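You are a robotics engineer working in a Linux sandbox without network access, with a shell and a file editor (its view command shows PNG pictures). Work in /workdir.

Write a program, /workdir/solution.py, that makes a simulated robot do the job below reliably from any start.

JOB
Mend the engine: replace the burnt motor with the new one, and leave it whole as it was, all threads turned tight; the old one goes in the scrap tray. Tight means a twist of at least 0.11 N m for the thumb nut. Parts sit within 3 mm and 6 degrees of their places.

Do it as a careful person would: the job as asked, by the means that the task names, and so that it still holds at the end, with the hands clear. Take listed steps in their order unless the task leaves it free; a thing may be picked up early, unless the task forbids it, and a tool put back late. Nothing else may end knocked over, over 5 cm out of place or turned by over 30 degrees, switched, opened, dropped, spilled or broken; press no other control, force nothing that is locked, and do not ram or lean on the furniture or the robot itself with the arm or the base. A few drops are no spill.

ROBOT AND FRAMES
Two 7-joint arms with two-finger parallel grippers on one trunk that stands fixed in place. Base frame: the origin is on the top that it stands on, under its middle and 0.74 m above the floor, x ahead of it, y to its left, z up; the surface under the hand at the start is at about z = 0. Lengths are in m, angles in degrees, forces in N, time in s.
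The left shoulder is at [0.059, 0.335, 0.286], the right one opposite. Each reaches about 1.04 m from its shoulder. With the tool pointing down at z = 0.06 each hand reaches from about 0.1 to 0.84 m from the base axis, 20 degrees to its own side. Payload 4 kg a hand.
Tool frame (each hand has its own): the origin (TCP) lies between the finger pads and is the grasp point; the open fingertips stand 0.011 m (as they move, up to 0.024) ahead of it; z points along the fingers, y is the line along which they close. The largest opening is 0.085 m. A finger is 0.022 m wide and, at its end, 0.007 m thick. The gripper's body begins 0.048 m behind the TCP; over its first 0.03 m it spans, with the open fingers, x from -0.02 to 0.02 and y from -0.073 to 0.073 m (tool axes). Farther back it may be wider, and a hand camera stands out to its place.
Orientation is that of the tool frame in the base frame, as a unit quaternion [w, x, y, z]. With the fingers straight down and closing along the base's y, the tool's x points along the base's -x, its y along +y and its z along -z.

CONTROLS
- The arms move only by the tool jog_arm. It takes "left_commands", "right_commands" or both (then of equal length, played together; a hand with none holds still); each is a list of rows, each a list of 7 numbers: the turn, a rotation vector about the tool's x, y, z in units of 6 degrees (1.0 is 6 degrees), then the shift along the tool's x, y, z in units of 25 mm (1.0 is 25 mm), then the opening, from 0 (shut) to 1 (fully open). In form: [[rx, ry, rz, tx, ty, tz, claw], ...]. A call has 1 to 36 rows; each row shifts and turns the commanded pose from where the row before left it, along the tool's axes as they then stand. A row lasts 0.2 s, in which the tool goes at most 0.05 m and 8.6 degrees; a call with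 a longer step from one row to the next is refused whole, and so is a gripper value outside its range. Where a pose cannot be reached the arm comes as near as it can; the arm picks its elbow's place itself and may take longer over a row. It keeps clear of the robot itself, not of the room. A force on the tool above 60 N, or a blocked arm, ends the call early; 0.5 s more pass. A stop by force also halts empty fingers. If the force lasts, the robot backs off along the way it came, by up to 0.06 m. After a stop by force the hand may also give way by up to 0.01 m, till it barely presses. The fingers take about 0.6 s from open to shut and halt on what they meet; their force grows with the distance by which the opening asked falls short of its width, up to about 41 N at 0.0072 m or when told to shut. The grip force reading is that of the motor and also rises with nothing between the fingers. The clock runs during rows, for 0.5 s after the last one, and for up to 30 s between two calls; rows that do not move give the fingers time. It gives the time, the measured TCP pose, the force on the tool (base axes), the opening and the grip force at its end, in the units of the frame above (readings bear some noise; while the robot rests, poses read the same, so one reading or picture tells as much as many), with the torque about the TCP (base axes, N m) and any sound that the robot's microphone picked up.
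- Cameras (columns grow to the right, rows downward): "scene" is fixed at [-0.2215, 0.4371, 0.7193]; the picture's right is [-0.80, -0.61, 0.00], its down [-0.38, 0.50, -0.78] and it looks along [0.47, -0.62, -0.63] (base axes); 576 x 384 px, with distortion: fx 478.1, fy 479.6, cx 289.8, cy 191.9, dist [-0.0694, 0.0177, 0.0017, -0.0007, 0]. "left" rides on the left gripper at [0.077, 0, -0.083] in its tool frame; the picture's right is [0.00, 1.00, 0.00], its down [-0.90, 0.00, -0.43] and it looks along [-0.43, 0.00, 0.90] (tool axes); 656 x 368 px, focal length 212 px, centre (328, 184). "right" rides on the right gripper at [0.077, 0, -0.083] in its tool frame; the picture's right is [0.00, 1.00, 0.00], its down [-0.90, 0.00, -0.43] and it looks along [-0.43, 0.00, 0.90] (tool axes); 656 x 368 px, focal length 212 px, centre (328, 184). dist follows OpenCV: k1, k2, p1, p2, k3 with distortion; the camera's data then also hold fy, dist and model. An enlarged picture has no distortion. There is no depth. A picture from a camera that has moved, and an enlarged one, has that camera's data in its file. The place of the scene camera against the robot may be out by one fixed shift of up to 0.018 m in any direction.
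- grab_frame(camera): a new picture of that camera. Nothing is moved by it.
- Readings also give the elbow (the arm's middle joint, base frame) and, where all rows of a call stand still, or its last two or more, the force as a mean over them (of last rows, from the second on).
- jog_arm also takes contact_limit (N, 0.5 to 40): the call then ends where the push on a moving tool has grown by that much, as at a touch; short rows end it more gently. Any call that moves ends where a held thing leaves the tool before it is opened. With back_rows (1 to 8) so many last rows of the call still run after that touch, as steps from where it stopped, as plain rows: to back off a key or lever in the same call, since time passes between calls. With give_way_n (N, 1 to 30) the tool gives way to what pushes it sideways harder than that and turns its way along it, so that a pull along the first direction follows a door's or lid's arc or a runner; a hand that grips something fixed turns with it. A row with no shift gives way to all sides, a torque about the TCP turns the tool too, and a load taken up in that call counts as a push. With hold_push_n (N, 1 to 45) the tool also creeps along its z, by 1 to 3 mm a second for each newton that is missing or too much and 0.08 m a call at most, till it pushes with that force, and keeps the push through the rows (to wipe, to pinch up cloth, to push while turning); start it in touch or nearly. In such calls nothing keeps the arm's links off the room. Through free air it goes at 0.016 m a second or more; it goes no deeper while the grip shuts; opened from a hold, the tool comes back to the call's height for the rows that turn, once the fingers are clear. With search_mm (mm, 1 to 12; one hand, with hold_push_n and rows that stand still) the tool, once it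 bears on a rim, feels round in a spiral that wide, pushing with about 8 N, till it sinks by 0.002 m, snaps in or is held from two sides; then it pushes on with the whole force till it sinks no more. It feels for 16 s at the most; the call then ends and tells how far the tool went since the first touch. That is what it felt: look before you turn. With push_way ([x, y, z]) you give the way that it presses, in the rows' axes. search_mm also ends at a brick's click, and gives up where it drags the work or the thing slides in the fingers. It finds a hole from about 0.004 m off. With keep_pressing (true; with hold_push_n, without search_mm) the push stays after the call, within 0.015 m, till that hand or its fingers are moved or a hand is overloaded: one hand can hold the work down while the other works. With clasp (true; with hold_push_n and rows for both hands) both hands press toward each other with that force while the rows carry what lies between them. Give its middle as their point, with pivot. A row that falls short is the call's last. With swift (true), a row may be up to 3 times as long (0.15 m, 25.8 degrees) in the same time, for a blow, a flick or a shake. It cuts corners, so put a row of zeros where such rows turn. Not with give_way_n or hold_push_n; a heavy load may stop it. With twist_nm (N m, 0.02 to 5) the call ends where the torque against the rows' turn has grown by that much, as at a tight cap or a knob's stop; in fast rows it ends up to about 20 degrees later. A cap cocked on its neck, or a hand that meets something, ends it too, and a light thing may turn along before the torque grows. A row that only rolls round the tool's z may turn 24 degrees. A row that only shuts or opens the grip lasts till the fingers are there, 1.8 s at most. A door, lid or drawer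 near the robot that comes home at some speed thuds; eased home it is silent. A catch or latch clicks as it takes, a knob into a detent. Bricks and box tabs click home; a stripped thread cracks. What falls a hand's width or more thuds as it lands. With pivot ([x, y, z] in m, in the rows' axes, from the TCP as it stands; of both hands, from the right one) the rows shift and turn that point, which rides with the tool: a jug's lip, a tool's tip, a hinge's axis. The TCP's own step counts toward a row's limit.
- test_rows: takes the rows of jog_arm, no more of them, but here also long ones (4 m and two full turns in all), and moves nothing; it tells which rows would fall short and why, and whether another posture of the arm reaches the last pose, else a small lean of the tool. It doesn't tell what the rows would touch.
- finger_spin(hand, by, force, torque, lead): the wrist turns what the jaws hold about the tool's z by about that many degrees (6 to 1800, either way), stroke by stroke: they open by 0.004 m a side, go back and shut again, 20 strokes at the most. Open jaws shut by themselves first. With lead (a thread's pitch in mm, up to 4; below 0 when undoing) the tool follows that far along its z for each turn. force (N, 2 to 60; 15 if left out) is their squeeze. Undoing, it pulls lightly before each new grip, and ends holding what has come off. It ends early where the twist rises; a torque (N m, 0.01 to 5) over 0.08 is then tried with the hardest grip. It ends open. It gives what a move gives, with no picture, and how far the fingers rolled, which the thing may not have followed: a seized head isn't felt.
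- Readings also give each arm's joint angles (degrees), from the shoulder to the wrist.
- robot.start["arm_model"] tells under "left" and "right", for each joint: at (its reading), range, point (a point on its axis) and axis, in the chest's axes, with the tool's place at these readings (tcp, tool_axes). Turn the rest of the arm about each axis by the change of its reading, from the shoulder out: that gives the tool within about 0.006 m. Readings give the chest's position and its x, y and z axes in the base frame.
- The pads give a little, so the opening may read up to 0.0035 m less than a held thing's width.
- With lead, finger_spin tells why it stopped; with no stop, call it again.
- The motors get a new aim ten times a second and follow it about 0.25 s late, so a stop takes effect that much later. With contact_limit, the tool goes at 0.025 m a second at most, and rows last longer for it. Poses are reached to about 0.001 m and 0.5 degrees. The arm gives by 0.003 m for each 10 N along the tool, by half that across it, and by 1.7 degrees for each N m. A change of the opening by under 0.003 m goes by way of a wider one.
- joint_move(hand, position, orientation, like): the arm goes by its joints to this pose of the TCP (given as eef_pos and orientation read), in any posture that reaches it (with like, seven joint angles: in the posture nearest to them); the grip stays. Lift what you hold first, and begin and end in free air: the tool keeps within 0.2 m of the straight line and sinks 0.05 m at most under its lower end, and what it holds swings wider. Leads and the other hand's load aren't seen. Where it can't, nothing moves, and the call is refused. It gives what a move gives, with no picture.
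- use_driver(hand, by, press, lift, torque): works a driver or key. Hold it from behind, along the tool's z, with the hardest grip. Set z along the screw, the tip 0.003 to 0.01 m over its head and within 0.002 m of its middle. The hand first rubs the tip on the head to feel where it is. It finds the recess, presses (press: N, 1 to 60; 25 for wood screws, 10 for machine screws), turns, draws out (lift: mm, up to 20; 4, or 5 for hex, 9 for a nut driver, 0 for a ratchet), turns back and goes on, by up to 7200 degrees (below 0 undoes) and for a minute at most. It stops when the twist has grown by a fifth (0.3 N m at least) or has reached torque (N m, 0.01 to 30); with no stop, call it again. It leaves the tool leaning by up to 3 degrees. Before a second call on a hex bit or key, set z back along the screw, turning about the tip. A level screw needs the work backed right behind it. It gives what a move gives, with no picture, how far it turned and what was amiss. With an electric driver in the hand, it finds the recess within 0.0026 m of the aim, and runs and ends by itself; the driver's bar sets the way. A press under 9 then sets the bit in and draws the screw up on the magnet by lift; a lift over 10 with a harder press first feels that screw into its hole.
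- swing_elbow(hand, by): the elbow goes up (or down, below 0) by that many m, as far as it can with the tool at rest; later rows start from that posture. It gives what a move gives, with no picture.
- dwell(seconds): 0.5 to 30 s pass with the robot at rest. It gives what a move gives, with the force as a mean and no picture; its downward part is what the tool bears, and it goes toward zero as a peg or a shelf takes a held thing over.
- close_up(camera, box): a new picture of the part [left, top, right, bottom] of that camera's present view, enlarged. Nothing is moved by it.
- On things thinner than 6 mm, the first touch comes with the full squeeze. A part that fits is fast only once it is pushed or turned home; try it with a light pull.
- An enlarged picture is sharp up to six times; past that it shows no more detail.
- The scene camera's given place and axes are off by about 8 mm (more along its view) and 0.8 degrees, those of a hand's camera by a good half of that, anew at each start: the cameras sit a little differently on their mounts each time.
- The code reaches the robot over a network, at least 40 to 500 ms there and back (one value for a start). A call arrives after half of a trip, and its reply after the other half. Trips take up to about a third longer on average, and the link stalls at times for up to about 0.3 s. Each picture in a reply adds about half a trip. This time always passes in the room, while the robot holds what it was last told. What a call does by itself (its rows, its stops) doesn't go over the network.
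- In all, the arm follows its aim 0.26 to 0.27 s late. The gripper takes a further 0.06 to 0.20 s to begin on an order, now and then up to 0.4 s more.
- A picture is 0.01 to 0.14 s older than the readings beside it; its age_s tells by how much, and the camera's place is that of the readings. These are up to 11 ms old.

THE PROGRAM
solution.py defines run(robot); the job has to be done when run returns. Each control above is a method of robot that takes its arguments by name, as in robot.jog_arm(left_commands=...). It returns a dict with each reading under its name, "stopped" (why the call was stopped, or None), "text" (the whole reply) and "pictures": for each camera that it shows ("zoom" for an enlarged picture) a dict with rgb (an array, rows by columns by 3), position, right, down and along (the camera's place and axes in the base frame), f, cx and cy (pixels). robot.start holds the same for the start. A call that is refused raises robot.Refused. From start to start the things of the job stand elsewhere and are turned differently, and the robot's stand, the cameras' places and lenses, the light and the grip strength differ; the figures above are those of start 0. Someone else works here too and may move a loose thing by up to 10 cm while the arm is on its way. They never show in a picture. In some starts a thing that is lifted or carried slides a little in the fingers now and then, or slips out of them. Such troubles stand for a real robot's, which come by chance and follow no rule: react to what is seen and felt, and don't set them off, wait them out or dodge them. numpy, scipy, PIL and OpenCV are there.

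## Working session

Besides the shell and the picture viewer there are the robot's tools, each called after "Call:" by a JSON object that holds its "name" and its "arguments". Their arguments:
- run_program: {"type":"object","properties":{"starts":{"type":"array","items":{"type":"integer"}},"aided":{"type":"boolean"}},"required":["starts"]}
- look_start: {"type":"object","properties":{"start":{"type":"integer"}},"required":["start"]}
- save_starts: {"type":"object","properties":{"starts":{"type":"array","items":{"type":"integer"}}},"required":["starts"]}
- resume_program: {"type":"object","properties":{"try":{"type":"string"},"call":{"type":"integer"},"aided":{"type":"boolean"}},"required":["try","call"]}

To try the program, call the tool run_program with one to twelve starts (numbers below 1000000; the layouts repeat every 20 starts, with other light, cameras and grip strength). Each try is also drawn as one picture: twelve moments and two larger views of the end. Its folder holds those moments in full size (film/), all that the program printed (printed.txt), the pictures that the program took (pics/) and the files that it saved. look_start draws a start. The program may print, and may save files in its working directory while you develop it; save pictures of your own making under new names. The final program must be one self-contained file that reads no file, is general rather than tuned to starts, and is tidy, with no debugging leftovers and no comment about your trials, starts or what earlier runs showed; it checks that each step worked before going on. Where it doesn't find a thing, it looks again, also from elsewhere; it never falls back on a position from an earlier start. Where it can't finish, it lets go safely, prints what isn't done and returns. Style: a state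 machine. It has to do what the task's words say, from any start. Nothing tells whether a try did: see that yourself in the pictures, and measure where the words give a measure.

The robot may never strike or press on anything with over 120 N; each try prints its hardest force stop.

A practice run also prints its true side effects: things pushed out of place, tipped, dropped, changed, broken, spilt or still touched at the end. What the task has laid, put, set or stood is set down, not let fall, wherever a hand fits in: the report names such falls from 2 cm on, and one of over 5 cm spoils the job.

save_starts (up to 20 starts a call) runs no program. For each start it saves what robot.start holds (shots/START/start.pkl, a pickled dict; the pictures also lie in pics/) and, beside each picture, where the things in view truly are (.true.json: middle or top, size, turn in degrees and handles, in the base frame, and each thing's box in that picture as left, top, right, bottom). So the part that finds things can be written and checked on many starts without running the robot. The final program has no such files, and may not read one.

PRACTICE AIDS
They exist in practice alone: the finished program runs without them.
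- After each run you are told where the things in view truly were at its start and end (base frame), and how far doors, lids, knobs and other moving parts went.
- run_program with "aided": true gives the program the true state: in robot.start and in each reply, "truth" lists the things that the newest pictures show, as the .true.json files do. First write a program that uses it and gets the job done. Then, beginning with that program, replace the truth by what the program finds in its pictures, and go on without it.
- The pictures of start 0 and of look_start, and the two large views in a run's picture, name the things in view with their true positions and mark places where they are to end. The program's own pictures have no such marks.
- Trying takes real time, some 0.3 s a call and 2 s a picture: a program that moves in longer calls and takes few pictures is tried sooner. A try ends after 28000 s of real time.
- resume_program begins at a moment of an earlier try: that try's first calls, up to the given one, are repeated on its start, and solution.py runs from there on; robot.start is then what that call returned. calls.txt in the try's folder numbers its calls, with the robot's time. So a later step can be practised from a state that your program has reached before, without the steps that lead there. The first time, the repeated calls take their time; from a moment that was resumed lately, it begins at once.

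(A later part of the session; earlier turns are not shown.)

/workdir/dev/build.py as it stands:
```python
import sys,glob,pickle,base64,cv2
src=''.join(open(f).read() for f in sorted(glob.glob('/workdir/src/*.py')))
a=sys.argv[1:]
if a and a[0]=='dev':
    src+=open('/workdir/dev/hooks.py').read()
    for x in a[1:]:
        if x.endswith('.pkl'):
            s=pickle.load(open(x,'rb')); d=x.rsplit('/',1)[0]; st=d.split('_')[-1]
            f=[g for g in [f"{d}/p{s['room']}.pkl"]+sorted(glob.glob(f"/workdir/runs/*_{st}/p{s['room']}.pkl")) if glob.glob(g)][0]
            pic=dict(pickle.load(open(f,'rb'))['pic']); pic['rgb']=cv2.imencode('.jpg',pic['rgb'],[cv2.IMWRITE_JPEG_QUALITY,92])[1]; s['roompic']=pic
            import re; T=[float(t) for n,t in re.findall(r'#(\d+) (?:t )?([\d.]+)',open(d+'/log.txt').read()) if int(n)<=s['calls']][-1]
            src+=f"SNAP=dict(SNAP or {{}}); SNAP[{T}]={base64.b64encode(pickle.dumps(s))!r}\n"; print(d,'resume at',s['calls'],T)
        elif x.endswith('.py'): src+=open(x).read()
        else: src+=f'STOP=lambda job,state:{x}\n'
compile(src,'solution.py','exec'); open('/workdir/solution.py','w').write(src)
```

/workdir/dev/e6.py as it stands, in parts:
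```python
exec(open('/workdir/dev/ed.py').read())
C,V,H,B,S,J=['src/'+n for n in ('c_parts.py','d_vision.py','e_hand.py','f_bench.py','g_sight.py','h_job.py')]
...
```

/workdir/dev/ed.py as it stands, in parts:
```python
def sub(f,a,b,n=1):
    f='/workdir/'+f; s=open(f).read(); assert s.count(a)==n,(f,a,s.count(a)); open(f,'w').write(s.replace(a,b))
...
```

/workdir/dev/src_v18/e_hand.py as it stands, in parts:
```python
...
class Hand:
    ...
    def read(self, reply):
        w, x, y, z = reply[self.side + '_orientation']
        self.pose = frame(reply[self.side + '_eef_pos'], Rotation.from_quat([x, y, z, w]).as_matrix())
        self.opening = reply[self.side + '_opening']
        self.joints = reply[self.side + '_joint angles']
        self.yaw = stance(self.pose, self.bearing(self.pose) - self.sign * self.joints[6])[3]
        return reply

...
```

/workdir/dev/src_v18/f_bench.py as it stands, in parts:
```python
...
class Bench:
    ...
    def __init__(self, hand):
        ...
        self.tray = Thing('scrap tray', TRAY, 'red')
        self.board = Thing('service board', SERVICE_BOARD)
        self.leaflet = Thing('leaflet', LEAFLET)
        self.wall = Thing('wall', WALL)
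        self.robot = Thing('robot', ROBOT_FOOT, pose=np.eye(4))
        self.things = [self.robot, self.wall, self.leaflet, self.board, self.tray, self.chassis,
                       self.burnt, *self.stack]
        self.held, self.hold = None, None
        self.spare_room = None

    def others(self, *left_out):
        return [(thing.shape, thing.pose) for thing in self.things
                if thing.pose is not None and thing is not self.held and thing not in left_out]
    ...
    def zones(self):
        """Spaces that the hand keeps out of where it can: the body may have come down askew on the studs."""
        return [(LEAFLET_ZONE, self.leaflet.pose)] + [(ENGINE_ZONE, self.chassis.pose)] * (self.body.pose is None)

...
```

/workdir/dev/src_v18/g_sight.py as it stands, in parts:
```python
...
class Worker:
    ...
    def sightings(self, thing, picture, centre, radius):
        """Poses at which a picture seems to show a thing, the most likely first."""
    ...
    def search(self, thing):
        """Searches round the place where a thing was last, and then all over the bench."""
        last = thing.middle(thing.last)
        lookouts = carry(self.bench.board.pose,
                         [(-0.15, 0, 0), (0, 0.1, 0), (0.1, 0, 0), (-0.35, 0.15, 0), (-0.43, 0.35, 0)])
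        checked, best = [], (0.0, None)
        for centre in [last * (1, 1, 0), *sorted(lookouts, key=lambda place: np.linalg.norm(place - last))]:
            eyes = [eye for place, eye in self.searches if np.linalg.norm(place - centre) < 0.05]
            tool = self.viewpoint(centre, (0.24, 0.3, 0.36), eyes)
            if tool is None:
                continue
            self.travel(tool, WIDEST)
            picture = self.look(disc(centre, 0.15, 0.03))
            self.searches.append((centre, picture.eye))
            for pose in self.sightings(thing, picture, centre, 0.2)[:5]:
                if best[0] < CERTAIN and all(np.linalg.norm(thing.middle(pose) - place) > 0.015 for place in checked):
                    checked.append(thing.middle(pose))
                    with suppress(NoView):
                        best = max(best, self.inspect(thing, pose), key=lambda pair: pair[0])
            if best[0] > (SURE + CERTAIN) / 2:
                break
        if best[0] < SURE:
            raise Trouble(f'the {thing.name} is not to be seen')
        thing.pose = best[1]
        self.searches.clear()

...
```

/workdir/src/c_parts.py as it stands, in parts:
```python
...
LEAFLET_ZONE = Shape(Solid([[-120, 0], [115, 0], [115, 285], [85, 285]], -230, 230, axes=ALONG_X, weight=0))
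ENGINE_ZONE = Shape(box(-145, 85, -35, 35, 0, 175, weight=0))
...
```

View /workdir/dev/m1.png

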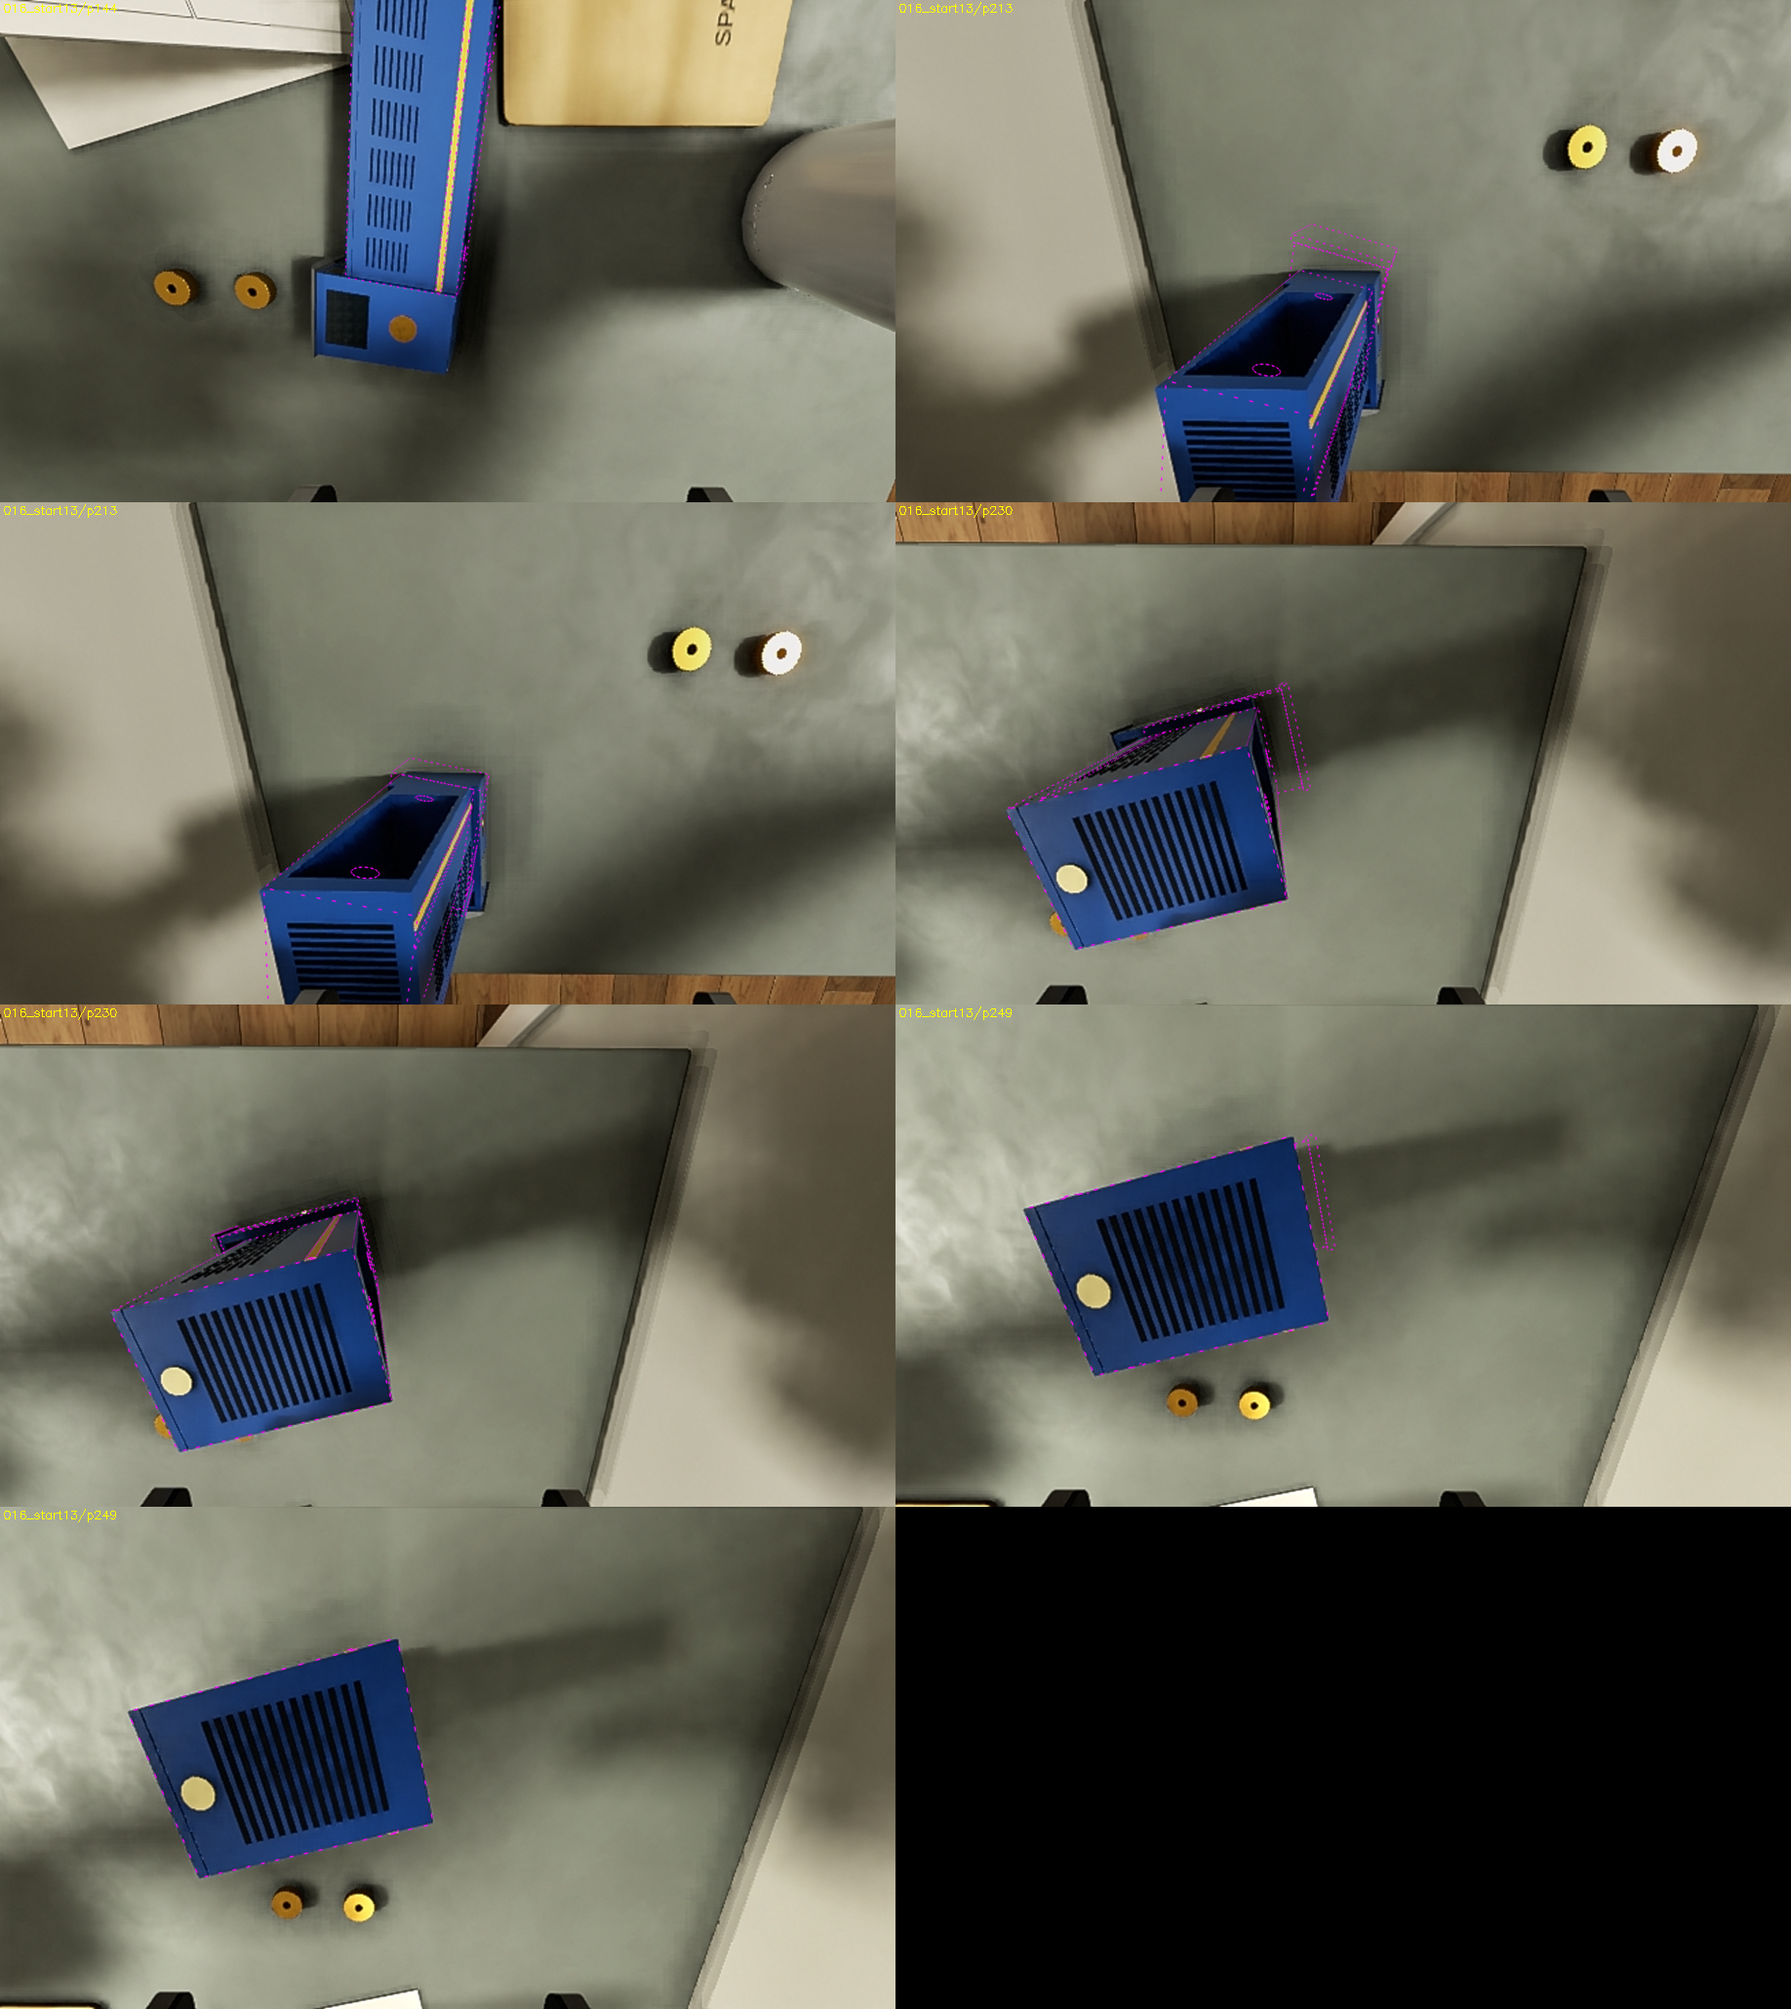

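```bash
cd /workdir && python3 - <<'E'
exec(open('dev/ed.py').read())
sub('src/f_bench.py','''        self.spare_room = None

''','''        self.spare_room = None
        self.glimpses = []     # shapes and poses at which a lost thing may be

''')
sub('src/f_bench.py','''        return [(LEAFLET_ZONE, self.leaflet.pose)] + [(ENGINE_ZONE, self.chassis.pose)] * (self.body.pose is None)''',
'''        zones = [(LEAFLET_ZONE, self.leaflet.pose), *self.glimpses]
        return zones + [(ENGINE_ZONE, self.chassis.pose)] * (self.body.pose is None)''')
sub('src/g_sight.py','''        checked, best = [], (0.0, None)
''','''        checked, best = [], (0.0, None)
        self.bench.glimpses = [(thing.shape, thing.last)]
''')
sub('src/g_sight.py','''            for pose in self.sightings(thing, picture, centre, 0.2)[:5]:
''','''            sightings = self.sightings(thing, picture, centre, 0.2)[:5]
            self.bench.glimpses += [(thing.shape, pose) for pose in sightings]
            for pose in sightings:
''')
sub('src/g_sight.py','''        thing.pose = best[1]
''','''        thing.pose, self.bench.glimpses = best[1], []
''')
E
cat dev/fake.py | head -80; ls runs/015_start13/s*.pkl runs/015_start2/s*.pkl | tr '\n' ' '
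```

```text
import glob,json,pickle,sys,time,traceback
exec(''.join(open(f).read() for f in sorted(glob.glob('/workdir/src/*.py'))))
np.set_printoptions(precision=3,suppress=True,linewidth=200)
CAM=frame((0.077,0,-0.083),np.c_[(0,1,0),unit(np.array([-0.9026,0,-0.4304])),unit(np.array([-0.4304,0,0.9026]))])
class Fake:
    class Refused(Exception): pass
    def __init__(s,n,motor=None):
        st=pickle.load(open(f'/workdir/shots/{n}/start.pkl','rb')); s.start=st
        T={}
        for f in glob.glob(f'/workdir/shots/{n}/pics/*.true.json'):
            for t in json.load(open(f))['things']: T[t['name']]=t
        s.h={k:Hand(s,k) for k in ('left','right')}; s.t=0; s.open=0.085; s.held=None; s.hits=set(); s.pics=0
        b=s.b=Bench(s.h['left']); y0=0 if n in (5,7,15) else -0.05 if n in (2,4,6,8,9,11,12) else 0.05
        E=shift(0.18,y0-0.031,0,-90); b.chassis.pose=b.board.pose=b.wall.pose=E; b.tray.pose=E@shift(.149,0,.009)
        for p in (b.burnt,*b.stack[1:]): p.pose=b.home(p)
        t=T['engine leaflet']; b.leaflet.pose=shift(*t['centre'][:2],0,t['yaw'])
        x,y,yaw,ti=motor or MOT[n]; c=np.array([[x,y,0.]])
        rest=b.motor.rests[1 if ti==90 else 3 if ti==180 else 0].pose
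        b.motor.pose=shift(x,y,b.floor(c)[0],yaw)@rest
        if 5<ti<40:
            o=[shift(x,y,0,yaw)@b.motor.grounded(twist([0,0,0,*v])) for v in ((ti,0,0),(-ti,0,0),(0,ti,0),(0,-ti,0))]
            b.motor.pose=max(o,key=lambda p:gap_between(NEW_MOTOR,p,[(SERVICE_BOARD,E)]))
    def reply(s,stopped=None,**k):
        d=dict(stopped=stopped,time_s=s.t,text='every row is in reach rose to the torque',**k)
        for side,h in s.h.items():
            x,y,z,w=Rotation.from_matrix(h.pose[:3,:3]).as_quat()
            d.update({side+'_eef_pos':h.pose[:3,3].copy(),side+'_orientation':[w,x,y,z],side+'_opening':s.open if side=='left' else .085,side+'_joint angles':[0]*6+[h.sign*(h.bearing(h.pose)-h.yaw)]})
        return d
    def joint_move(s,**k): return s.reply()
    def test_rows(s,**k): return s.reply()
    def finger_spin(s,**k): s.open=0.03; s.held=None; s.t+=10; return s.reply()
    def pic(s,box):
        P=s.h['left'].pose@CAM; k=656/(box[2]-box[0]); s.pics+=1
        return dict(rgb=np.full((368,656,3),128,np.uint8),position=P[:3,3],right=P[:3,0],down=P[:3,1],along=P[:3,2],f=211.5*k,cx=(328-box[0])*k,cy=(184-box[1])*k)
    def grab_frame(s,camera): return s.reply(pictures={'left':s.pic([0,0,656,368])})
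    def close_up(s,camera,box):
        assert box[0]>=0 and box[1]>=0 and box[2]<=656 and box[3]<=368,box
        return s.reply(pictures={'zoom':s.pic(box)})
    def fingers(s,w):
        h=s.h['left']; b=s.b
        if s.held and w>s.open+0.001:
            p=s.held; s.held=None
            if not b.on_engine(p):
                p.pose=b.laid(p,p.pose)
                if 60<tilt(p.pose)<85: p.pose=shift(*(p.middle()[:2]+p.pose[2,0]*p.pose[:2,0]*0.2),0,heading(p.pose))@p.rests[0].pose
        if s.held: return
        if w<s.open:
            for p in (*b.stack[::-1],b.burnt):
                if np.linalg.norm(p.middle()-h.pose[:3,3])>0.08: continue
                g=np.stack(np.meshgrid(np.linspace(-.011,.011,9),np.arange(-.042,.0421,.0005),np.linspace(-.01,fingertip(s.open)+0.001,12)),-1).reshape(-1,3)
                g=g[abs(g[:,1])<s.open/2+.001]; g=g[p.shape.gap(p.pose,carry(h.pose,g))<=1e-5]
                if len(g) and np.ptp(g[:,1])>max(w,0.003): s.open=np.ptp(g[:,1]); s.held=p; s.inh=inverse(h.pose)@p.pose; return
        s.open=w
    def jog_arm(s,contact_limit=None,twist_nm=None,hold_push_n=None,search_mm=None,**k):
        (key,rows),=k.items(); side=key.split('_')[0]; h=s.h[side]; b=s.b; s.t+=0.8
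        assert 1<=len(rows)<=36
        if side=='left' and s.held and DROP and s.held.name.startswith(DROP[0]) and not contact_limit and not twist_nm and len(rows)>3 and np.abs(rows)[:,3:5].max()>.1 and not getattr(s,'dropped',0):
            p=s.held; s.held=None; s.dropped=1; s.open=0; _,x,y,yaw,rot=DROP
            q=b.board.pose@shift(x,y,0,yaw)@p.grounded(twist([0,0,0,*rot])); p.pose=raised(q,b.floor(p.middle(q)[None],p)[0]); print('   dropped gap',round(gap_between(p.shape,raised(p.pose,.002),b.others(p)),4)); TRACE.append('DROP'); return s.reply('left the tool')
        if hold_push_n==6:
            p=min((b.burnt,*b.stack),key=lambda p:np.linalg.norm(p.middle()-h.pose[:3,3])); d=h.pose[:3,:3]@np.sum(rows,0)[3:6]*.025
            p.pose=b.laid(p,shift(*d)@p.pose); h.pose=shift(*d)@h.pose; return s.reply()
        if contact_limit==4 and not s.held and s.open<0.002: h.pose=raised(h.pose,np.sum(rows,0)[5]*-.025+.008); return s.reply('contact')
        for r in rows:
            r=np.array(r); step=np.r_[r[3:6]*.025,r[:3]*6]; roll=np.allclose(step[3:5],0) and np.allclose(step[:2],0)
            assert np.linalg.norm(step[:3])<=0.05 and np.linalg.norm(step[3:])<=(24 if roll else 8.6),r
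            if side=='left': s.fingers(r[6]*.085)
            s.t+=max(0.2,np.linalg.norm(step[:3])/0.025 if contact_limit else 0)
            new=h.pose@twist(step); p=s.held if side=='left' else None
            if p in b.nuts and b.on_engine(p) and p.pose[2,3]<0.1125:
                if abs(step[5])>5:
                    p.turns=max(p.turns+step[5]/360,0)
                    if p.turns>6.1 and twist_nm: p.turns=6.1; return s.reply('twist')
                    h.pose=new; h.yaw=stance(new,h.yaw)[3]; p.pose=p.pose.copy(); p.pose[2,3]=0.106+(6.1-p.turns)*PITCH; s.inh=inverse(new)@p.pose; continue
                if p.turns>0:
                    if contact_limit: return s.reply('contact')
                    p=None
            stop=None
            if p:
                q=new@s.inh
runs/015_start13/s113.pkl runs/015_start13/s125.pkl runs/015_start13/s133.pkl runs/015_start13/s139.pkl runs/015_start13/s152.pkl runs/015_start13/s160.pkl runs/015_start13/s171.pkl runs/015_start13/s179.pkl runs/015_start13/s185.pkl runs/015_start13/s19.pkl runs/015_start13/s217.pkl runs/015_start13/s225.pkl runs/015_start13/s237.pkl runs/015_start13/s247.pkl runs/015_start13/s254.pkl runs/015_start13/s267.pkl runs/015_start13/s275.pkl runs/015_start13/s280.pkl runs/015_start13/s291.pkl runs/015_start13/s299.pkl runs/015_start13/s305.pkl runs/015_start13/s317.pkl runs/015_start13/s325.pkl runs/015_start13/s337.pkl runs/015_start13/s345.pkl runs/015_start13/s357.pkl runs/015_start13/s369.pkl runs/015_start13/s377.pkl runs/015_start13/s386.pkl runs/015_start13/s389.pkl runs/015_start13/s398.pkl runs/015_start13/s410.pkl runs/015_start13/s418.pkl runs/015_start13/s426.pkl runs/015_start13/s441.pkl runs/015_start13/s444.pkl runs/015_start13/s463.pkl runs/015_start13/s471.pkl runs/015_start13/s491.pkl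 runs/015_start13/s498.pkl runs/015_start13/s513.pkl runs/015_start13/s522.pkl runs/015_start13/s541.pkl runs/015_start13/s549.pkl runs/015_start13/s550.pkl runs/015_start13/s551.pkl runs/015_start13/s552.pkl runs/015_start13/s553.pkl runs/015_start13/s554.pkl runs/015_start13/s555.pkl runs/015_start13/s556.pkl runs/015_start13/s61.pkl runs/015_start13/s73.pkl runs/015_start2/s117.pkl runs/015_start2/s128.pkl runs/015_start2/s138.pkl runs/015_start2/s144.pkl runs/015_start2/s166.pkl runs/015_start2/s176.pkl runs/015_start2/s188.pkl runs/015_start2/s197.pkl runs/015_start2/s203.pkl runs/015_start2/s21.pkl runs/015_start2/s245.pkl runs/015_start2/s254.pkl runs/015_start2/s265.pkl runs/015_start2/s274.pkl runs/015_start2/s282.pkl runs/015_start2/s286.pkl runs/015_start2/s297.pkl runs/015_start2/s310.pkl runs/015_start2/s319.pkl runs/015_start2/s321.pkl runs/015_start2/s334.pkl runs/015_start2/s336.pkl runs/015_start2/s348.pkl runs/015_start2/s350.pkl runs/015_start2/s363.pkl runs/015_start2/s365.pkl runs/015_start2/s378.pkl runs/015_start2/s380.pkl runs/015_start2/s393.pkl runs/015_start2/s395.pkl runs/015_start2/s408.pkl runs/015_start2/s410.pkl runs/015_start2/s422.pkl runs/015_start2/s424.pkl runs/015_start2/s65.pkl runs/015_start2/s76.pkl 
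```

```bash
cd /workdir && (OMP_NUM_THREADS=1 timeout 500 python3 dev/fake.py 4 2>&1 | tail -3) & cd /workdir && (OMP_NUM_THREADS=1 timeout 500 python3 dev/fake.py "(13,'body',-0.3,0.13,0,(90,0,0))" 2>&1 | tail -5); wait; cd /workdir && python3 dev/build.py dev
```

```text
4 robot 720 cpu 20 pics 70 hits set() [] True FIN:new MEA:new PIC:new LAY:new PIC:new FIT:new MEA:new
   dropped gap -0.0191
LAY_ASIDE, body: the hand did not get there (left the tool)
(13,'body',-0.3,0.13,0,(90,0,0)) robot 775 cpu 29 pics 78 hits {('load', 'body')} [] True PIC:bod DROP LAY:bod REC:bod FIN:bod PIC:bod LAY:bod PIC:bod LAY:bod PIC:bod FIT:bod MEA:bod
```

```bash
cd /workdir && ls runs | tail -3 && grep -c glimpses solution.py && tail -3 solution.py | cut -c1-120 && grep -n "^STOP\|^SNAP" solution.py | cut -c1-80
```

```text
016_start13
017_start5
018_start10
5
        state = State.PLAN
        while state is not State.DONE: state = job.step(state)
    log('END', ROBOT.last['time_s'])
1922:STOP = SNAP = STAGE = None
```

Call:
{"name": "run_program", "arguments": {"starts": [20,21,22,24,28,29,30,31,33,35,37,38], "aided": true}}

```text
start 20: the program ran to its end; ended at 943 s after 527 calls; force stops 0; side effects: none; picture: runs/019_start20/film.png
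truly, at the start (base frame, m): new motor middle [0.271, 0.145, 0.018], turned 155.0 degrees; engine body middle [0.18, 0.052, 0.085], turned -90.0 degrees; thumb nut middle [0.18, 0.067, 0.114], turned -90.0 degrees; thumb nut middle [0.18, -0.029, 0.114], turned -90.0 degrees; scrap tray inside top [0.18, -0.13, 0.013], turned -90.0 degrees; engine leaflet middle [0.442, -0.003, 0.133], turned -84.0 degrees; scrap tray middle [0.18, -0.13, 0.019], turned -90.0 degrees
truly, at the end (base frame, m): new motor middle [0.179, 0.021, 0.056], turned -91.0 degrees; engine body middle [0.18, 0.054, 0.085], turned -92.0 degrees; burnt motor middle [0.182, -0.132, 0.026], turned -90.0 degrees; scrap tray inside top [0.181, -0.13, 0.013], turned -90.0 degrees; scrap tray middle [0.181, -0.13, 0.019], turned -90.0 degrees; engine chassis middle [0.18, 0.051, 0.062], turned -91.0 degrees; engine leaflet middle [0.442, -0.003, 0.133], turned -84.0 degrees; service board middle [0.181, 0.05, 0.011], turned -90.0 degrees; blue plug middle [0.426, -0.509, 0.007], turned -90.0 degrees; blue plug middle [0.426, -0.455, 0.007], turned -90.0 degrees; purple plug middle [0.426, -0.561, 0.007], turned -90.0 degrees; blue lead middle [0.301, -0.482, 0.003]; purple plug middle [0.426, -0.615, 0.007], turned -90.0 degrees; purple lead middle [0.301, -0.588, 0.003]; green plug middle [0.426, -0.667, 0.007], turned -90.0 degrees; green lead middle [0.301, -0.694, 0.003]

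start 21: the program ran to its end; ended at 757 s after 576 calls; force stops 0; side effects: none; picture: runs/019_start21/film.png
truly, at the start (base frame, m): new motor middle [0.289, 0.201, 0.012], turned 94.0 degrees; engine body middle [0.18, 0.052, 0.085], turned -90.0 degrees; thumb nut middle [0.18, 0.067, 0.114], turned -90.0 degrees; thumb nut middle [0.18, -0.029, 0.114], turned -90.0 degrees; scrap tray inside top [0.18, -0.13, 0.013], turned -90.0 degrees; engine leaflet middle [0.44, -0.009, 0.133], turned -91.0 degrees; scrap tray middle [0.18, -0.13, 0.019], turned -90.0 degrees; engine chassis middle [0.18, 0.05, 0.062], turned -90.0 degrees; service board middle [0.18, 0.05, 0.011], turned -90.0 degrees
truly, at the end (base frame, m): new motor middle [0.181, 0.02, 0.056], turned -89.0 degrees; engine body middle [0.181, 0.052, 0.085], turned -89.0 degrees; thumb nut middle [0.42, 0.381, 0.008], turned -71.0 degrees; thumb nut middle [0.47, 0.38, 0.008], turned -66.0 degrees; burnt motor middle [0.182, -0.132, 0.026], turned -90.0 degrees; scrap tray inside top [0.18, -0.13, 0.013], turned -90.0 degrees; blue plug middle [0.426, -0.509, 0.007], turned -90.0 degrees; blue plug middle [0.426, -0.455, 0.007], turned -90.0 degrees; purple plug middle [0.426, -0.561, 0.007], turned -90.0 degrees; blue lead middle [0.301, -0.482, 0.003]; purple plug middle [0.426, -0.615, 0.007], turned -90.0 degrees; purple lead middle [0.301, -0.588, 0.003]; green plug middle [0.426, -0.667, 0.007], turned -90.0 degrees; engine leaflet middle [0.44, -0.009, 0.133], turned -91.0 degrees; green lead middle [0.301, -0.694, 0.003]; green plug middle [0.426, -0.721, 0.007], turned -90.0 degrees
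truly, parts that move: door lever turns from 0 (shut) to 40 (open) degrees: -0 at the start, -0 to -0 on the way, -0 at the end

start 22: the program ran to its end; ended at 1111 s after 607 calls; force stops 0; side effects: none; picture: runs/019_start22/film.png
truly, at the start (base frame, m): new motor middle [0.287, 0.147, 0.012], turned 74.0 degrees; engine body middle [0.18, -0.048, 0.085], turned -90.0 degrees; thumb nut middle [0.18, -0.033, 0.114], turned -90.0 degrees; thumb nut middle [0.18, -0.129, 0.114], turned -90.0 degrees; scrap tray inside top [0.18, -0.23, 0.013], turned -90.0 degrees; engine leaflet middle [0.469, -0.014, 0.133], turned -107.0 degrees; scrap tray middle [0.18, -0.23, 0.019], turned -90.0 degrees; engine chassis middle [0.18, -0.05, 0.062], turned -90.0 degrees
truly, at the end (base frame, m): new motor middle [0.18, -0.08, 0.056], turned -90.0 degrees; engine body middle [0.18, -0.049, 0.085], turned -90.0 degrees; thumb nut middle [0.18, -0.033, 0.114], turned 54.0 degrees; thumb nut middle [0.18, -0.129, 0.114], turned 80.0 degrees; burnt motor middle [0.182, -0.232, 0.026], turned -90.0 degrees; scrap tray inside top [0.18, -0.23, 0.013], turned -90.0 degrees; scrap tray middle [0.18, -0.23, 0.019], turned -90.0 degrees; engine chassis middle [0.18, -0.05, 0.062], turned -90.0 degrees; service board middle [0.18, -0.05, 0.011], turned -90.0 degrees; blue plug middle [0.426, -0.555, 0.007], turned -90.0 degrees; blue plug middle [0.426, -0.609, 0.007], turned -90.0 degrees; blue lead middle [0.301, -0.582, 0.003]; purple plug middle [0.426, -0.661, 0.007], turned -90.0 degrees; engine leaflet middle [0.474, -0.014, 0.133], turned -108.0 degrees; purple lead middle [0.301, -0.688, 0.003]; purple plug middle [0.426, -0.715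, 0.007], turned -90.0 degrees
truly, parts that move: door lever turns from 0 (shut) to 40 (open) degrees: -0 at the start, -0 to -0 on the way, -0 at the end

start 24: the program ran to its end; ended at 973 s after 551 calls; force stops 0; side effects: none; picture: runs/019_start24/film.png
truly, at the start (base frame, m): new motor middle [0.114, 0.183, 0.022], turned -136.0 degrees; engine body middle [0.18, -0.048, 0.085], turned -90.0 degrees; thumb nut middle [0.18, -0.033, 0.114], turned -90.0 degrees; thumb nut middle [0.18, -0.129, 0.114], turned -90.0 degrees; scrap tray inside top [0.18, -0.23, 0.013], turned -90.0 degrees; engine leaflet middle [0.423, -0.104, 0.133], turned -98.0 degrees; scrap tray middle [0.18, -0.23, 0.019], turned -90.0 degrees
truly, at the end (base frame, m): engine body middle [0.18, -0.052, 0.085], turned -90.0 degrees; thumb nut middle [0.18, -0.132, 0.114], turned 85.0 degrees; burnt motor middle [0.181, -0.232, 0.026], turned -90.0 degrees; scrap tray inside top [0.18, -0.23, 0.013], turned -90.0 degrees; scrap tray middle [0.18, -0.23, 0.019], turned -90.0 degrees; engine leaflet middle [0.423, -0.104, 0.133], turned -98.0 degrees; engine chassis middle [0.18, -0.053, 0.062], turned -90.0 degrees; service board middle [0.18, -0.05, 0.011], turned -90.0 degrees; blue plug middle [0.426, -0.555, 0.007], turned -90.0 degrees; blue plug middle [0.426, -0.609, 0.007], turned -90.0 degrees; blue lead middle [0.301, -0.582, 0.003]; purple plug middle [0.426, -0.661, 0.007], turned -90.0 degrees; purple lead middle [0.301, -0.688, 0.003]; purple plug middle [0.426, -0.715, 0.007], turned -90.0 degrees

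start 28: the program ran to its end; ended at 1145 s after 526 calls; force stops 0; side effects: none; picture: runs/019_start28/film.png
truly, at the start (base frame, m): new motor middle [0.092, 0.116, 0.018], turned 61.0 degrees; engine body middle [0.18, -0.048, 0.085], turned -90.0 degrees; thumb nut middle [0.18, -0.033, 0.114], turned -90.0 degrees; thumb nut middle [0.18, -0.129, 0.114], turned -90.0 degrees; scrap tray inside top [0.18, -0.23, 0.013], turned -90.0 degrees; engine leaflet middle [0.472, -0.027, 0.133], turned -91.0 degrees; blue plug middle [0.426, -0.555, 0.007], turned -90.0 degrees; blue plug middle [0.426, -0.609, 0.007], turned -90.0 degrees; purple plug middle [0.426, -0.661, 0.007], turned -90.0 degrees; blue lead middle [0.301, -0.582, 0.003]; purple plug middle [0.426, -0.715, 0.007], turned -90.0 degrees; purple lead middle [0.301, -0.688, 0.003]; green plug middle [0.426, -0.767, 0.007], turned -90.0 degrees; green plug middle [0.426, -0.821, 0.007], turned -90.0 degrees; green lead middle [0.301, -0.794, 0.003]
truly, at the end (base frame, m): engine body middle [0.18, -0.045, 0.085], turned -93.0 degrees; thumb nut middle [0.179, -0.031, 0.114], turned 84.0 degrees; thumb nut middle [0.177, -0.127, 0.114], turned 83.0 degrees; burnt motor middle [0.18, -0.231, 0.026], turned -90.0 degrees; scrap tray inside top [0.18, -0.229, 0.013], turned -90.0 degrees; scrap tray middle [0.18, -0.229, 0.019], turned -90.0 degrees; engine chassis middle [0.179, -0.048, 0.062], turned -91.0 degrees; service board middle [0.18, -0.049, 0.011], turned -90.0 degrees; engine leaflet middle [0.472, -0.027, 0.133], turned -91.0 degrees; blue plug middle [0.426, -0.555, 0.007], turned -90.0 degrees; blue plug middle [0.426, -0.609, 0.007], turned -90.0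 degrees; blue lead middle [0.301, -0.582, 0.003]; purple plug middle [0.426, -0.661, 0.007], turned -90.0 degrees; purple lead middle [0.301, -0.688, 0.003]; purple plug middle [0.426, -0.715, 0.007], turned -90.0 degrees

start 29: the program ran to its end; ended at 984 s after 504 calls; force stops 0; side effects: none; picture: runs/019_start29/film.png
truly, at the start (base frame, m): new motor middle [0.245, 0.168, 0.022], turned 82.0 degrees; engine body middle [0.18, -0.048, 0.085], turned -90.0 degrees; thumb nut middle [0.18, -0.033, 0.114], turned -90.0 degrees; thumb nut middle [0.18, -0.129, 0.114], turned -90.0 degrees; engine leaflet middle [0.469, -0.061, 0.133], turned -102.0 degrees; blue plug middle [0.426, -0.555, 0.007], turned -90.0 degrees; scrap tray middle [0.18, -0.23, 0.019], turned -90.0 degrees; blue plug middle [0.426, -0.609, 0.007], turned -90.0 degrees; blue lead middle [0.301, -0.582, 0.003]; purple plug middle [0.426, -0.661, 0.007], turned -90.0 degrees; engine chassis middle [0.18, -0.05, 0.062], turned -90.0 degrees
truly, at the end (base frame, m): engine body middle [0.18, -0.047, 0.085], turned -92.0 degrees; thumb nut middle [0.18, -0.031, 0.114], turned 84.0 degrees; thumb nut middle [0.177, -0.127, 0.114], turned 94.0 degrees; burnt motor middle [0.182, -0.232, 0.026], turned -90.0 degrees; scrap tray inside top [0.18, -0.23, 0.013], turned -90.0 degrees; scrap tray middle [0.18, -0.23, 0.019], turned -90.0 degrees; engine chassis middle [0.179, -0.048, 0.062], turned -91.0 degrees; service board middle [0.18, -0.05, 0.011], turned -90.0 degrees; blue plug middle [0.426, -0.555, 0.007], turned -90.0 degrees; engine leaflet middle [0.469, -0.061, 0.133], turned -102.0 degrees; blue plug middle [0.426, -0.609, 0.007], turned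 -90.0 degrees; blue lead middle [0.301, -0.582, 0.003]; purple plug middle [0.426, -0.661, 0.007], turned -90.0 degrees; purple lead middle [0.301, -0.688, 0.003]; purple plug middle [0.426, -0.715, 0.007], turned -90.0 degrees

start 30: the program ran to its end; ended at 966 s after 542 calls; force stops 0; side effects: none; picture: runs/019_start30/film.png
truly, at the start (base frame, m): new motor middle [0.302, 0.145, 0.013], turned 76.0 degrees; engine body middle [0.18, 0.052, 0.085], turned -90.0 degrees; thumb nut middle [0.18, 0.067, 0.114], turned -90.0 degrees; thumb nut middle [0.18, -0.029, 0.114], turned -90.0 degrees; scrap tray inside top [0.18, -0.13, 0.013], turned -90.0 degrees; engine leaflet middle [0.448, 0.034, 0.133], turned -87.0 degrees; engine chassis middle [0.18, 0.05, 0.062], turned -90.0 degrees; scrap tray middle [0.18, -0.13, 0.019], turned -90.0 degrees; service board middle [0.18, 0.05, 0.011], turned -90.0 degrees
truly, at the end (base frame, m): new motor middle [0.179, 0.022, 0.056], turned -91.0 degrees; engine body middle [0.178, 0.053, 0.085], turned -91.0 degrees; thumb nut middle [0.179, 0.069, 0.114], turned 98.0 degrees; thumb nut middle [0.178, -0.027, 0.114], turned 97.0 degrees; burnt motor middle [0.181, -0.131, 0.026], turned -91.0 degrees; scrap tray inside top [0.18, -0.13, 0.013], turned -90.0 degrees; scrap tray middle [0.18, -0.13, 0.019], turned -90.0 degrees; engine chassis middle [0.179, 0.052, 0.062], turned -91.0 degrees; service board middle [0.18, 0.051, 0.011], turned -90.0 degrees; engine leaflet middle [0.448, 0.034, 0.133], turned -87.0 degrees; blue plug middle [0.426, -0.509, 0.007], turned -90.0 degrees; blue plug middle [0.426, -0.455, 0.007], turned -90.0 degrees; purple plug middle [0.426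, -0.561, 0.007], turned -90.0 degrees; blue lead middle [0.301, -0.482, 0.003]; purple plug middle [0.426, -0.615, 0.007], turned -90.0 degrees; purple lead middle [0.301, -0.588, 0.003]

start 31: the program ran to its end; ended at 1133 s after 558 calls; force stops 0; side effects: none; picture: runs/019_start31/film.png
truly, at the start (base frame, m): new motor middle [0.282, 0.128, 0.012], turned 90.0 degrees; engine body middle [0.18, -0.048, 0.085], turned -90.0 degrees; thumb nut middle [0.18, -0.033, 0.114], turned -90.0 degrees; thumb nut middle [0.18, -0.129, 0.114], turned -90.0 degrees; scrap tray inside top [0.18, -0.23, 0.013], turned -90.0 degrees; engine leaflet middle [0.42, -0.063, 0.133], turned -88.0 degrees; blue plug middle [0.426, -0.555, 0.007], turned -90.0 degrees; blue plug middle [0.426, -0.609, 0.007], turned -90.0 degrees; blue lead middle [0.301, -0.582, 0.003]; purple plug middle [0.426, -0.661, 0.007], turned -90.0 degrees; scrap tray middle [0.18, -0.23, 0.019], turned -90.0 degrees; purple plug middle [0.426, -0.715, 0.007], turned -90.0 degrees; purple lead middle [0.301, -0.688, 0.003]
truly, at the end (base frame, m): engine body middle [0.178, -0.049, 0.085], turned -90.0 degrees; thumb nut middle [0.179, -0.033, 0.114], turned 88.0 degrees; thumb nut middle [0.178, -0.129, 0.114], turned 101.0 degrees; burnt motor middle [0.18, -0.228, 0.026], turned -89.0 degrees; scrap tray inside top [0.18, -0.23, 0.013], turned -90.0 degrees; scrap tray middle [0.18, -0.23, 0.019], turned -90.0 degrees; engine chassis middle [0.179, -0.05, 0.062], turned -90.0 degrees; engine leaflet middle [0.42, -0.063, 0.133], turned -88.0 degrees; service board middle [0.18, -0.05, 0.011], turned -90.0 degrees; blue plug middle [0.426, -0.555, 0.007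], turned -90.0 degrees; blue plug middle [0.426, -0.609, 0.007], turned -90.0 degrees; blue lead middle [0.301, -0.582, 0.003]; purple plug middle [0.426, -0.661, 0.007], turned -90.0 degrees; purple lead middle [0.301, -0.688, 0.003]; purple plug middle [0.426, -0.715, 0.007], turned -90.0 degrees

start 33: the program ran to its end; ended at 1241 s after 563 calls; force stops 0; side effects: none; picture: runs/019_start33/film.png
truly, at the start (base frame, m): new motor middle [0.267, 0.09, 0.019], turned 154.0 degrees; engine body middle [0.18, 0.052, 0.085], turned -90.0 degrees; thumb nut middle [0.18, 0.067, 0.114], turned -90.0 degrees; thumb nut middle [0.18, -0.029, 0.114], turned -90.0 degrees; scrap tray inside top [0.18, -0.13, 0.013], turned -90.0 degrees; engine leaflet middle [0.463, 0.074, 0.133], turned -74.0 degrees; engine chassis middle [0.18, 0.05, 0.062], turned -90.0 degrees; scrap tray middle [0.18, -0.13, 0.019], turned -90.0 degrees; service board middle [0.18, 0.05, 0.011], turned -90.0 degrees; blue plug middle [0.426, -0.455, 0.007], turned -90.0 degrees
truly, at the end (base frame, m): new motor middle [0.177, 0.022, 0.056], turned -90.0 degrees; engine body middle [0.178, 0.055, 0.085], turned -91.0 degrees; thumb nut middle [0.178, 0.069, 0.114], turned 102.0 degrees; thumb nut middle [0.177, -0.027, 0.114], turned 83.0 degrees; burnt motor middle [0.18, -0.132, 0.026], turned -90.0 degrees; scrap tray inside top [0.18, -0.13, 0.013], turned -90.0 degrees; scrap tray middle [0.18, -0.13, 0.019], turned -90.0 degrees; engine chassis middle [0.178, 0.052, 0.062], turned -90.0 degrees; service board middle [0.18, 0.05, 0.011], turned -90.0 degrees; blue plug middle [0.426, -0.509, 0.007], turned -90.0 degrees; blue plug middle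 [0.426, -0.455, 0.007], turned -90.0 degrees; purple plug middle [0.426, -0.561, 0.007], turned -90.0 degrees; blue lead middle [0.301, -0.482, 0.003]; purple plug middle [0.426, -0.615, 0.007], turned -90.0 degrees; purple lead middle [0.301, -0.588, 0.003]; engine leaflet middle [0.463, 0.074, 0.133], turned -74.0 degrees
truly, parts that move: door lever turns from 0 (shut) to 40 (open) degrees: -0 at the start, -0 to -0 on the way, -0 at the end

start 35: the program ran to its end; ended at 995 s after 557 calls; force stops 0; side effects: none; picture: runs/019_start35/film.png
truly, at the start (base frame, m): new motor middle [0.123, 0.187, 0.022], turned 18.0 degrees; engine body middle [0.18, 0.002, 0.085], turned -90.0 degrees; thumb nut middle [0.18, 0.017, 0.114], turned -90.0 degrees; thumb nut middle [0.18, -0.079, 0.114], turned -90.0 degrees; engine leaflet middle [0.407, 0.021, 0.133], turned -97.0 degrees; engine chassis middle [0.18, 0.0, 0.062], turned -90.0 degrees; blue plug middle [0.426, -0.505, 0.007], turned -90.0 degrees; scrap tray middle [0.18, -0.18, 0.019], turned -90.0 degrees; service board middle [0.18, 0.0, 0.011], turned -90.0 degrees
truly, at the end (base frame, m): engine body middle [0.18, 0.004, 0.085], turned -91.0 degrees; thumb nut middle [0.18, 0.02, 0.114], turned 89.0 degrees; thumb nut middle [0.18, -0.076, 0.114], turned 85.0 degrees; burnt motor middle [0.182, -0.182, 0.026], turned -90.0 degrees; scrap tray inside top [0.181, -0.18, 0.013], turned -90.0 degrees; scrap tray middle [0.181, -0.18, 0.019], turned -90.0 degrees; engine chassis middle [0.18, 0.003, 0.062], turned -91.0 degrees; service board middle [0.18, 0.0, 0.011], turned -90.0 degrees; blue plug middle [0.426, -0.505, 0.007], turned -90.0 degrees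; blue plug middle [0.426, -0.559, 0.007], turned -90.0 degrees; blue lead middle [0.301, -0.532, 0.003]; purple plug middle [0.426, -0.611, 0.007], turned -90.0 degrees; engine leaflet middle [0.409, 0.02, 0.133], turned -98.0 degrees; purple lead middle [0.301, -0.638, 0.003]; purple plug middle [0.426, -0.665, 0.007], turned -90.0 degrees; green plug middle [0.426, -0.717, 0.007], turned -90.0 degrees

start 37: the program ran to its end; ended at 1382 s after 877 calls; force stops 0; side effects: none; picture: runs/019_start37/film.png
truly, at the start (base frame, m): engine body middle [0.18, 0.052, 0.085], turned -90.0 degrees; thumb nut middle [0.18, 0.067, 0.114], turned -90.0 degrees; thumb nut middle [0.18, -0.029, 0.114], turned -90.0 degrees; scrap tray inside top [0.18, -0.13, 0.013], turned -90.0 degrees; engine leaflet middle [0.457, 0.083, 0.133], turned -76.0 degrees; scrap tray middle [0.18, -0.13, 0.019], turned -90.0 degrees; engine chassis middle [0.18, 0.05, 0.062], turned -90.0 degrees; blue plug middle [0.426, -0.455, 0.007], turned -90.0 degrees; service board middle [0.18, 0.05, 0.011], turned -90.0 degrees
truly, at the end (base frame, m): engine body middle [0.18, 0.052, 0.085], turned -90.0 degrees; thumb nut middle [0.18, 0.067, 0.114], turned -90.0 degrees; thumb nut middle [0.18, -0.029, 0.114], turned -90.0 degrees; scrap tray inside top [0.18, -0.13, 0.013], turned -90.0 degrees; engine chassis middle [0.18, 0.05, 0.062], turned -90.0 degrees; service board middle [0.18, 0.05, 0.011], turned -90.0 degrees; engine leaflet middle [0.457, 0.083, 0.133], turned -76.0 degrees; blue plug middle [0.426, -0.509, 0.007], turned -90.0 degrees; blue plug middle [0.426, -0.455, 0.007], turned -90.0 degrees; purple plug middle [0.426, -0.561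, 0.007], turned -90.0 degrees; scrap tray middle [0.18, -0.13, 0.019], turned -90.0 degrees; blue lead middle [0.301, -0.482, 0.003]; purple plug middle [0.426, -0.615, 0.007], turned -90.0 degrees; purple lead middle [0.301, -0.588, 0.003]; green plug middle [0.426, -0.667, 0.007], turned -90.0 degrees; green lead middle [0.301, -0.694, 0.003]

start 38: the program ran to its end; ended at 1364 s after 635 calls; force stops 0; side effects: none; picture: runs/019_start38/film.png
truly, at the start (base frame, m): new motor middle [0.05, 0.1, 0.013], turned -132.0 degrees; engine body middle [0.18, 0.052, 0.085], turned -90.0 degrees; thumb nut middle [0.18, 0.067, 0.114], turned -90.0 degrees; thumb nut middle [0.18, -0.029, 0.114], turned -90.0 degrees; scrap tray inside top [0.18, -0.13, 0.013], turned -90.0 degrees; engine leaflet middle [0.478, 0.1, 0.133], turned -85.0 degrees; scrap tray middle [0.18, -0.13, 0.019], turned -90.0 degrees; engine chassis middle [0.18, 0.05, 0.062], turned -90.0 degrees; service board middle [0.18, 0.05, 0.011], turned -90.0 degrees
truly, at the end (base frame, m): engine body middle [0.18, 0.052, 0.085], turned -90.0 degrees; thumb nut middle [0.181, 0.068, 0.114], turned 90.0 degrees; thumb nut middle [0.18, -0.028, 0.114], turned 92.0 degrees; burnt motor middle [0.182, -0.133, 0.026], turned -90.0 degrees; scrap tray inside top [0.18, -0.13, 0.013], turned -90.0 degrees; scrap tray middle [0.18, -0.13, 0.019], turned -90.0 degrees; engine chassis middle [0.181, 0.051, 0.062], turned -90.0 degrees; service board middle [0.18, 0.05, 0.011], turned -90.0 degrees; blue plug middle [0.426, -0.509, 0.007], turned -90.0 degrees; blue plug middle [0.426, -0.455, 0.007], turned -90.0 degrees; purple plug middle [0.426, -0.561, 0.007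], turned -90.0 degrees; blue lead middle [0.301, -0.482, 0.003]; purple plug middle [0.426, -0.615, 0.007], turned -90.0 degrees; purple lead middle [0.301, -0.588, 0.003]; green plug middle [0.426, -0.667, 0.007], turned -90.0 degrees; engine leaflet middle [0.478, 0.1, 0.133], turned -85.0 degrees
```

```bash
cd /workdir && python3 dev/brief.py 019 | cut -c1-260 | head -150
```

```text
019_start20 JM [MENDED #509] END 943.2  

019_start21 [PICK, clamp: the fingers met something on the way in #306] [FIT, rear nut: X (out of reach) #442] [FIT, rear nut: there is no clear way for the hand #448] [FIT, rear nut: there is no clear way for the hand #457] [Not done: the rear nut is not know

019_start22 [PICK, body: the fingers did not close on it #408] [MENDED #589] END 1111.2  

019_start24 [PICK, clamp: the fingers did not close on it #273] [MENDED #532] END 972.8  

019_start28 [MENDED #506] END 1145.1  

019_start29 [MENDED #484] END 984.2  

019_start30 [PICK, new motor: the fingers met something on the way in #238] [MENDED #522] END 966.2  

019_start31 [MENDED #539] END 1133.0  

019_start33 [MENDED #544] END 1240.5  

019_start35 [PICK, ballast block: the fingers met something on the way in #306] [MENDED #537] END 994.6  

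019_start37 [MAKE_ROOM, new motor: there is no way to take hold of it #51] [MAKE_ROOM, new motor: there is no way to take hold of it #159] JM JM [Not done: the burnt motor is not known to be scrapped. #875] END 1382.0 [14] 

019_start38     REFUSED test_rows the rows must be a list of 1 to 36 entries [UNSCREW, front nut: test_rows was refused: the rows must be a list of 1 to  #32]     REFUSED test_rows the rows must be a list of 1 to 36 entries [UNSCREW, front nut: test_rows was r
```

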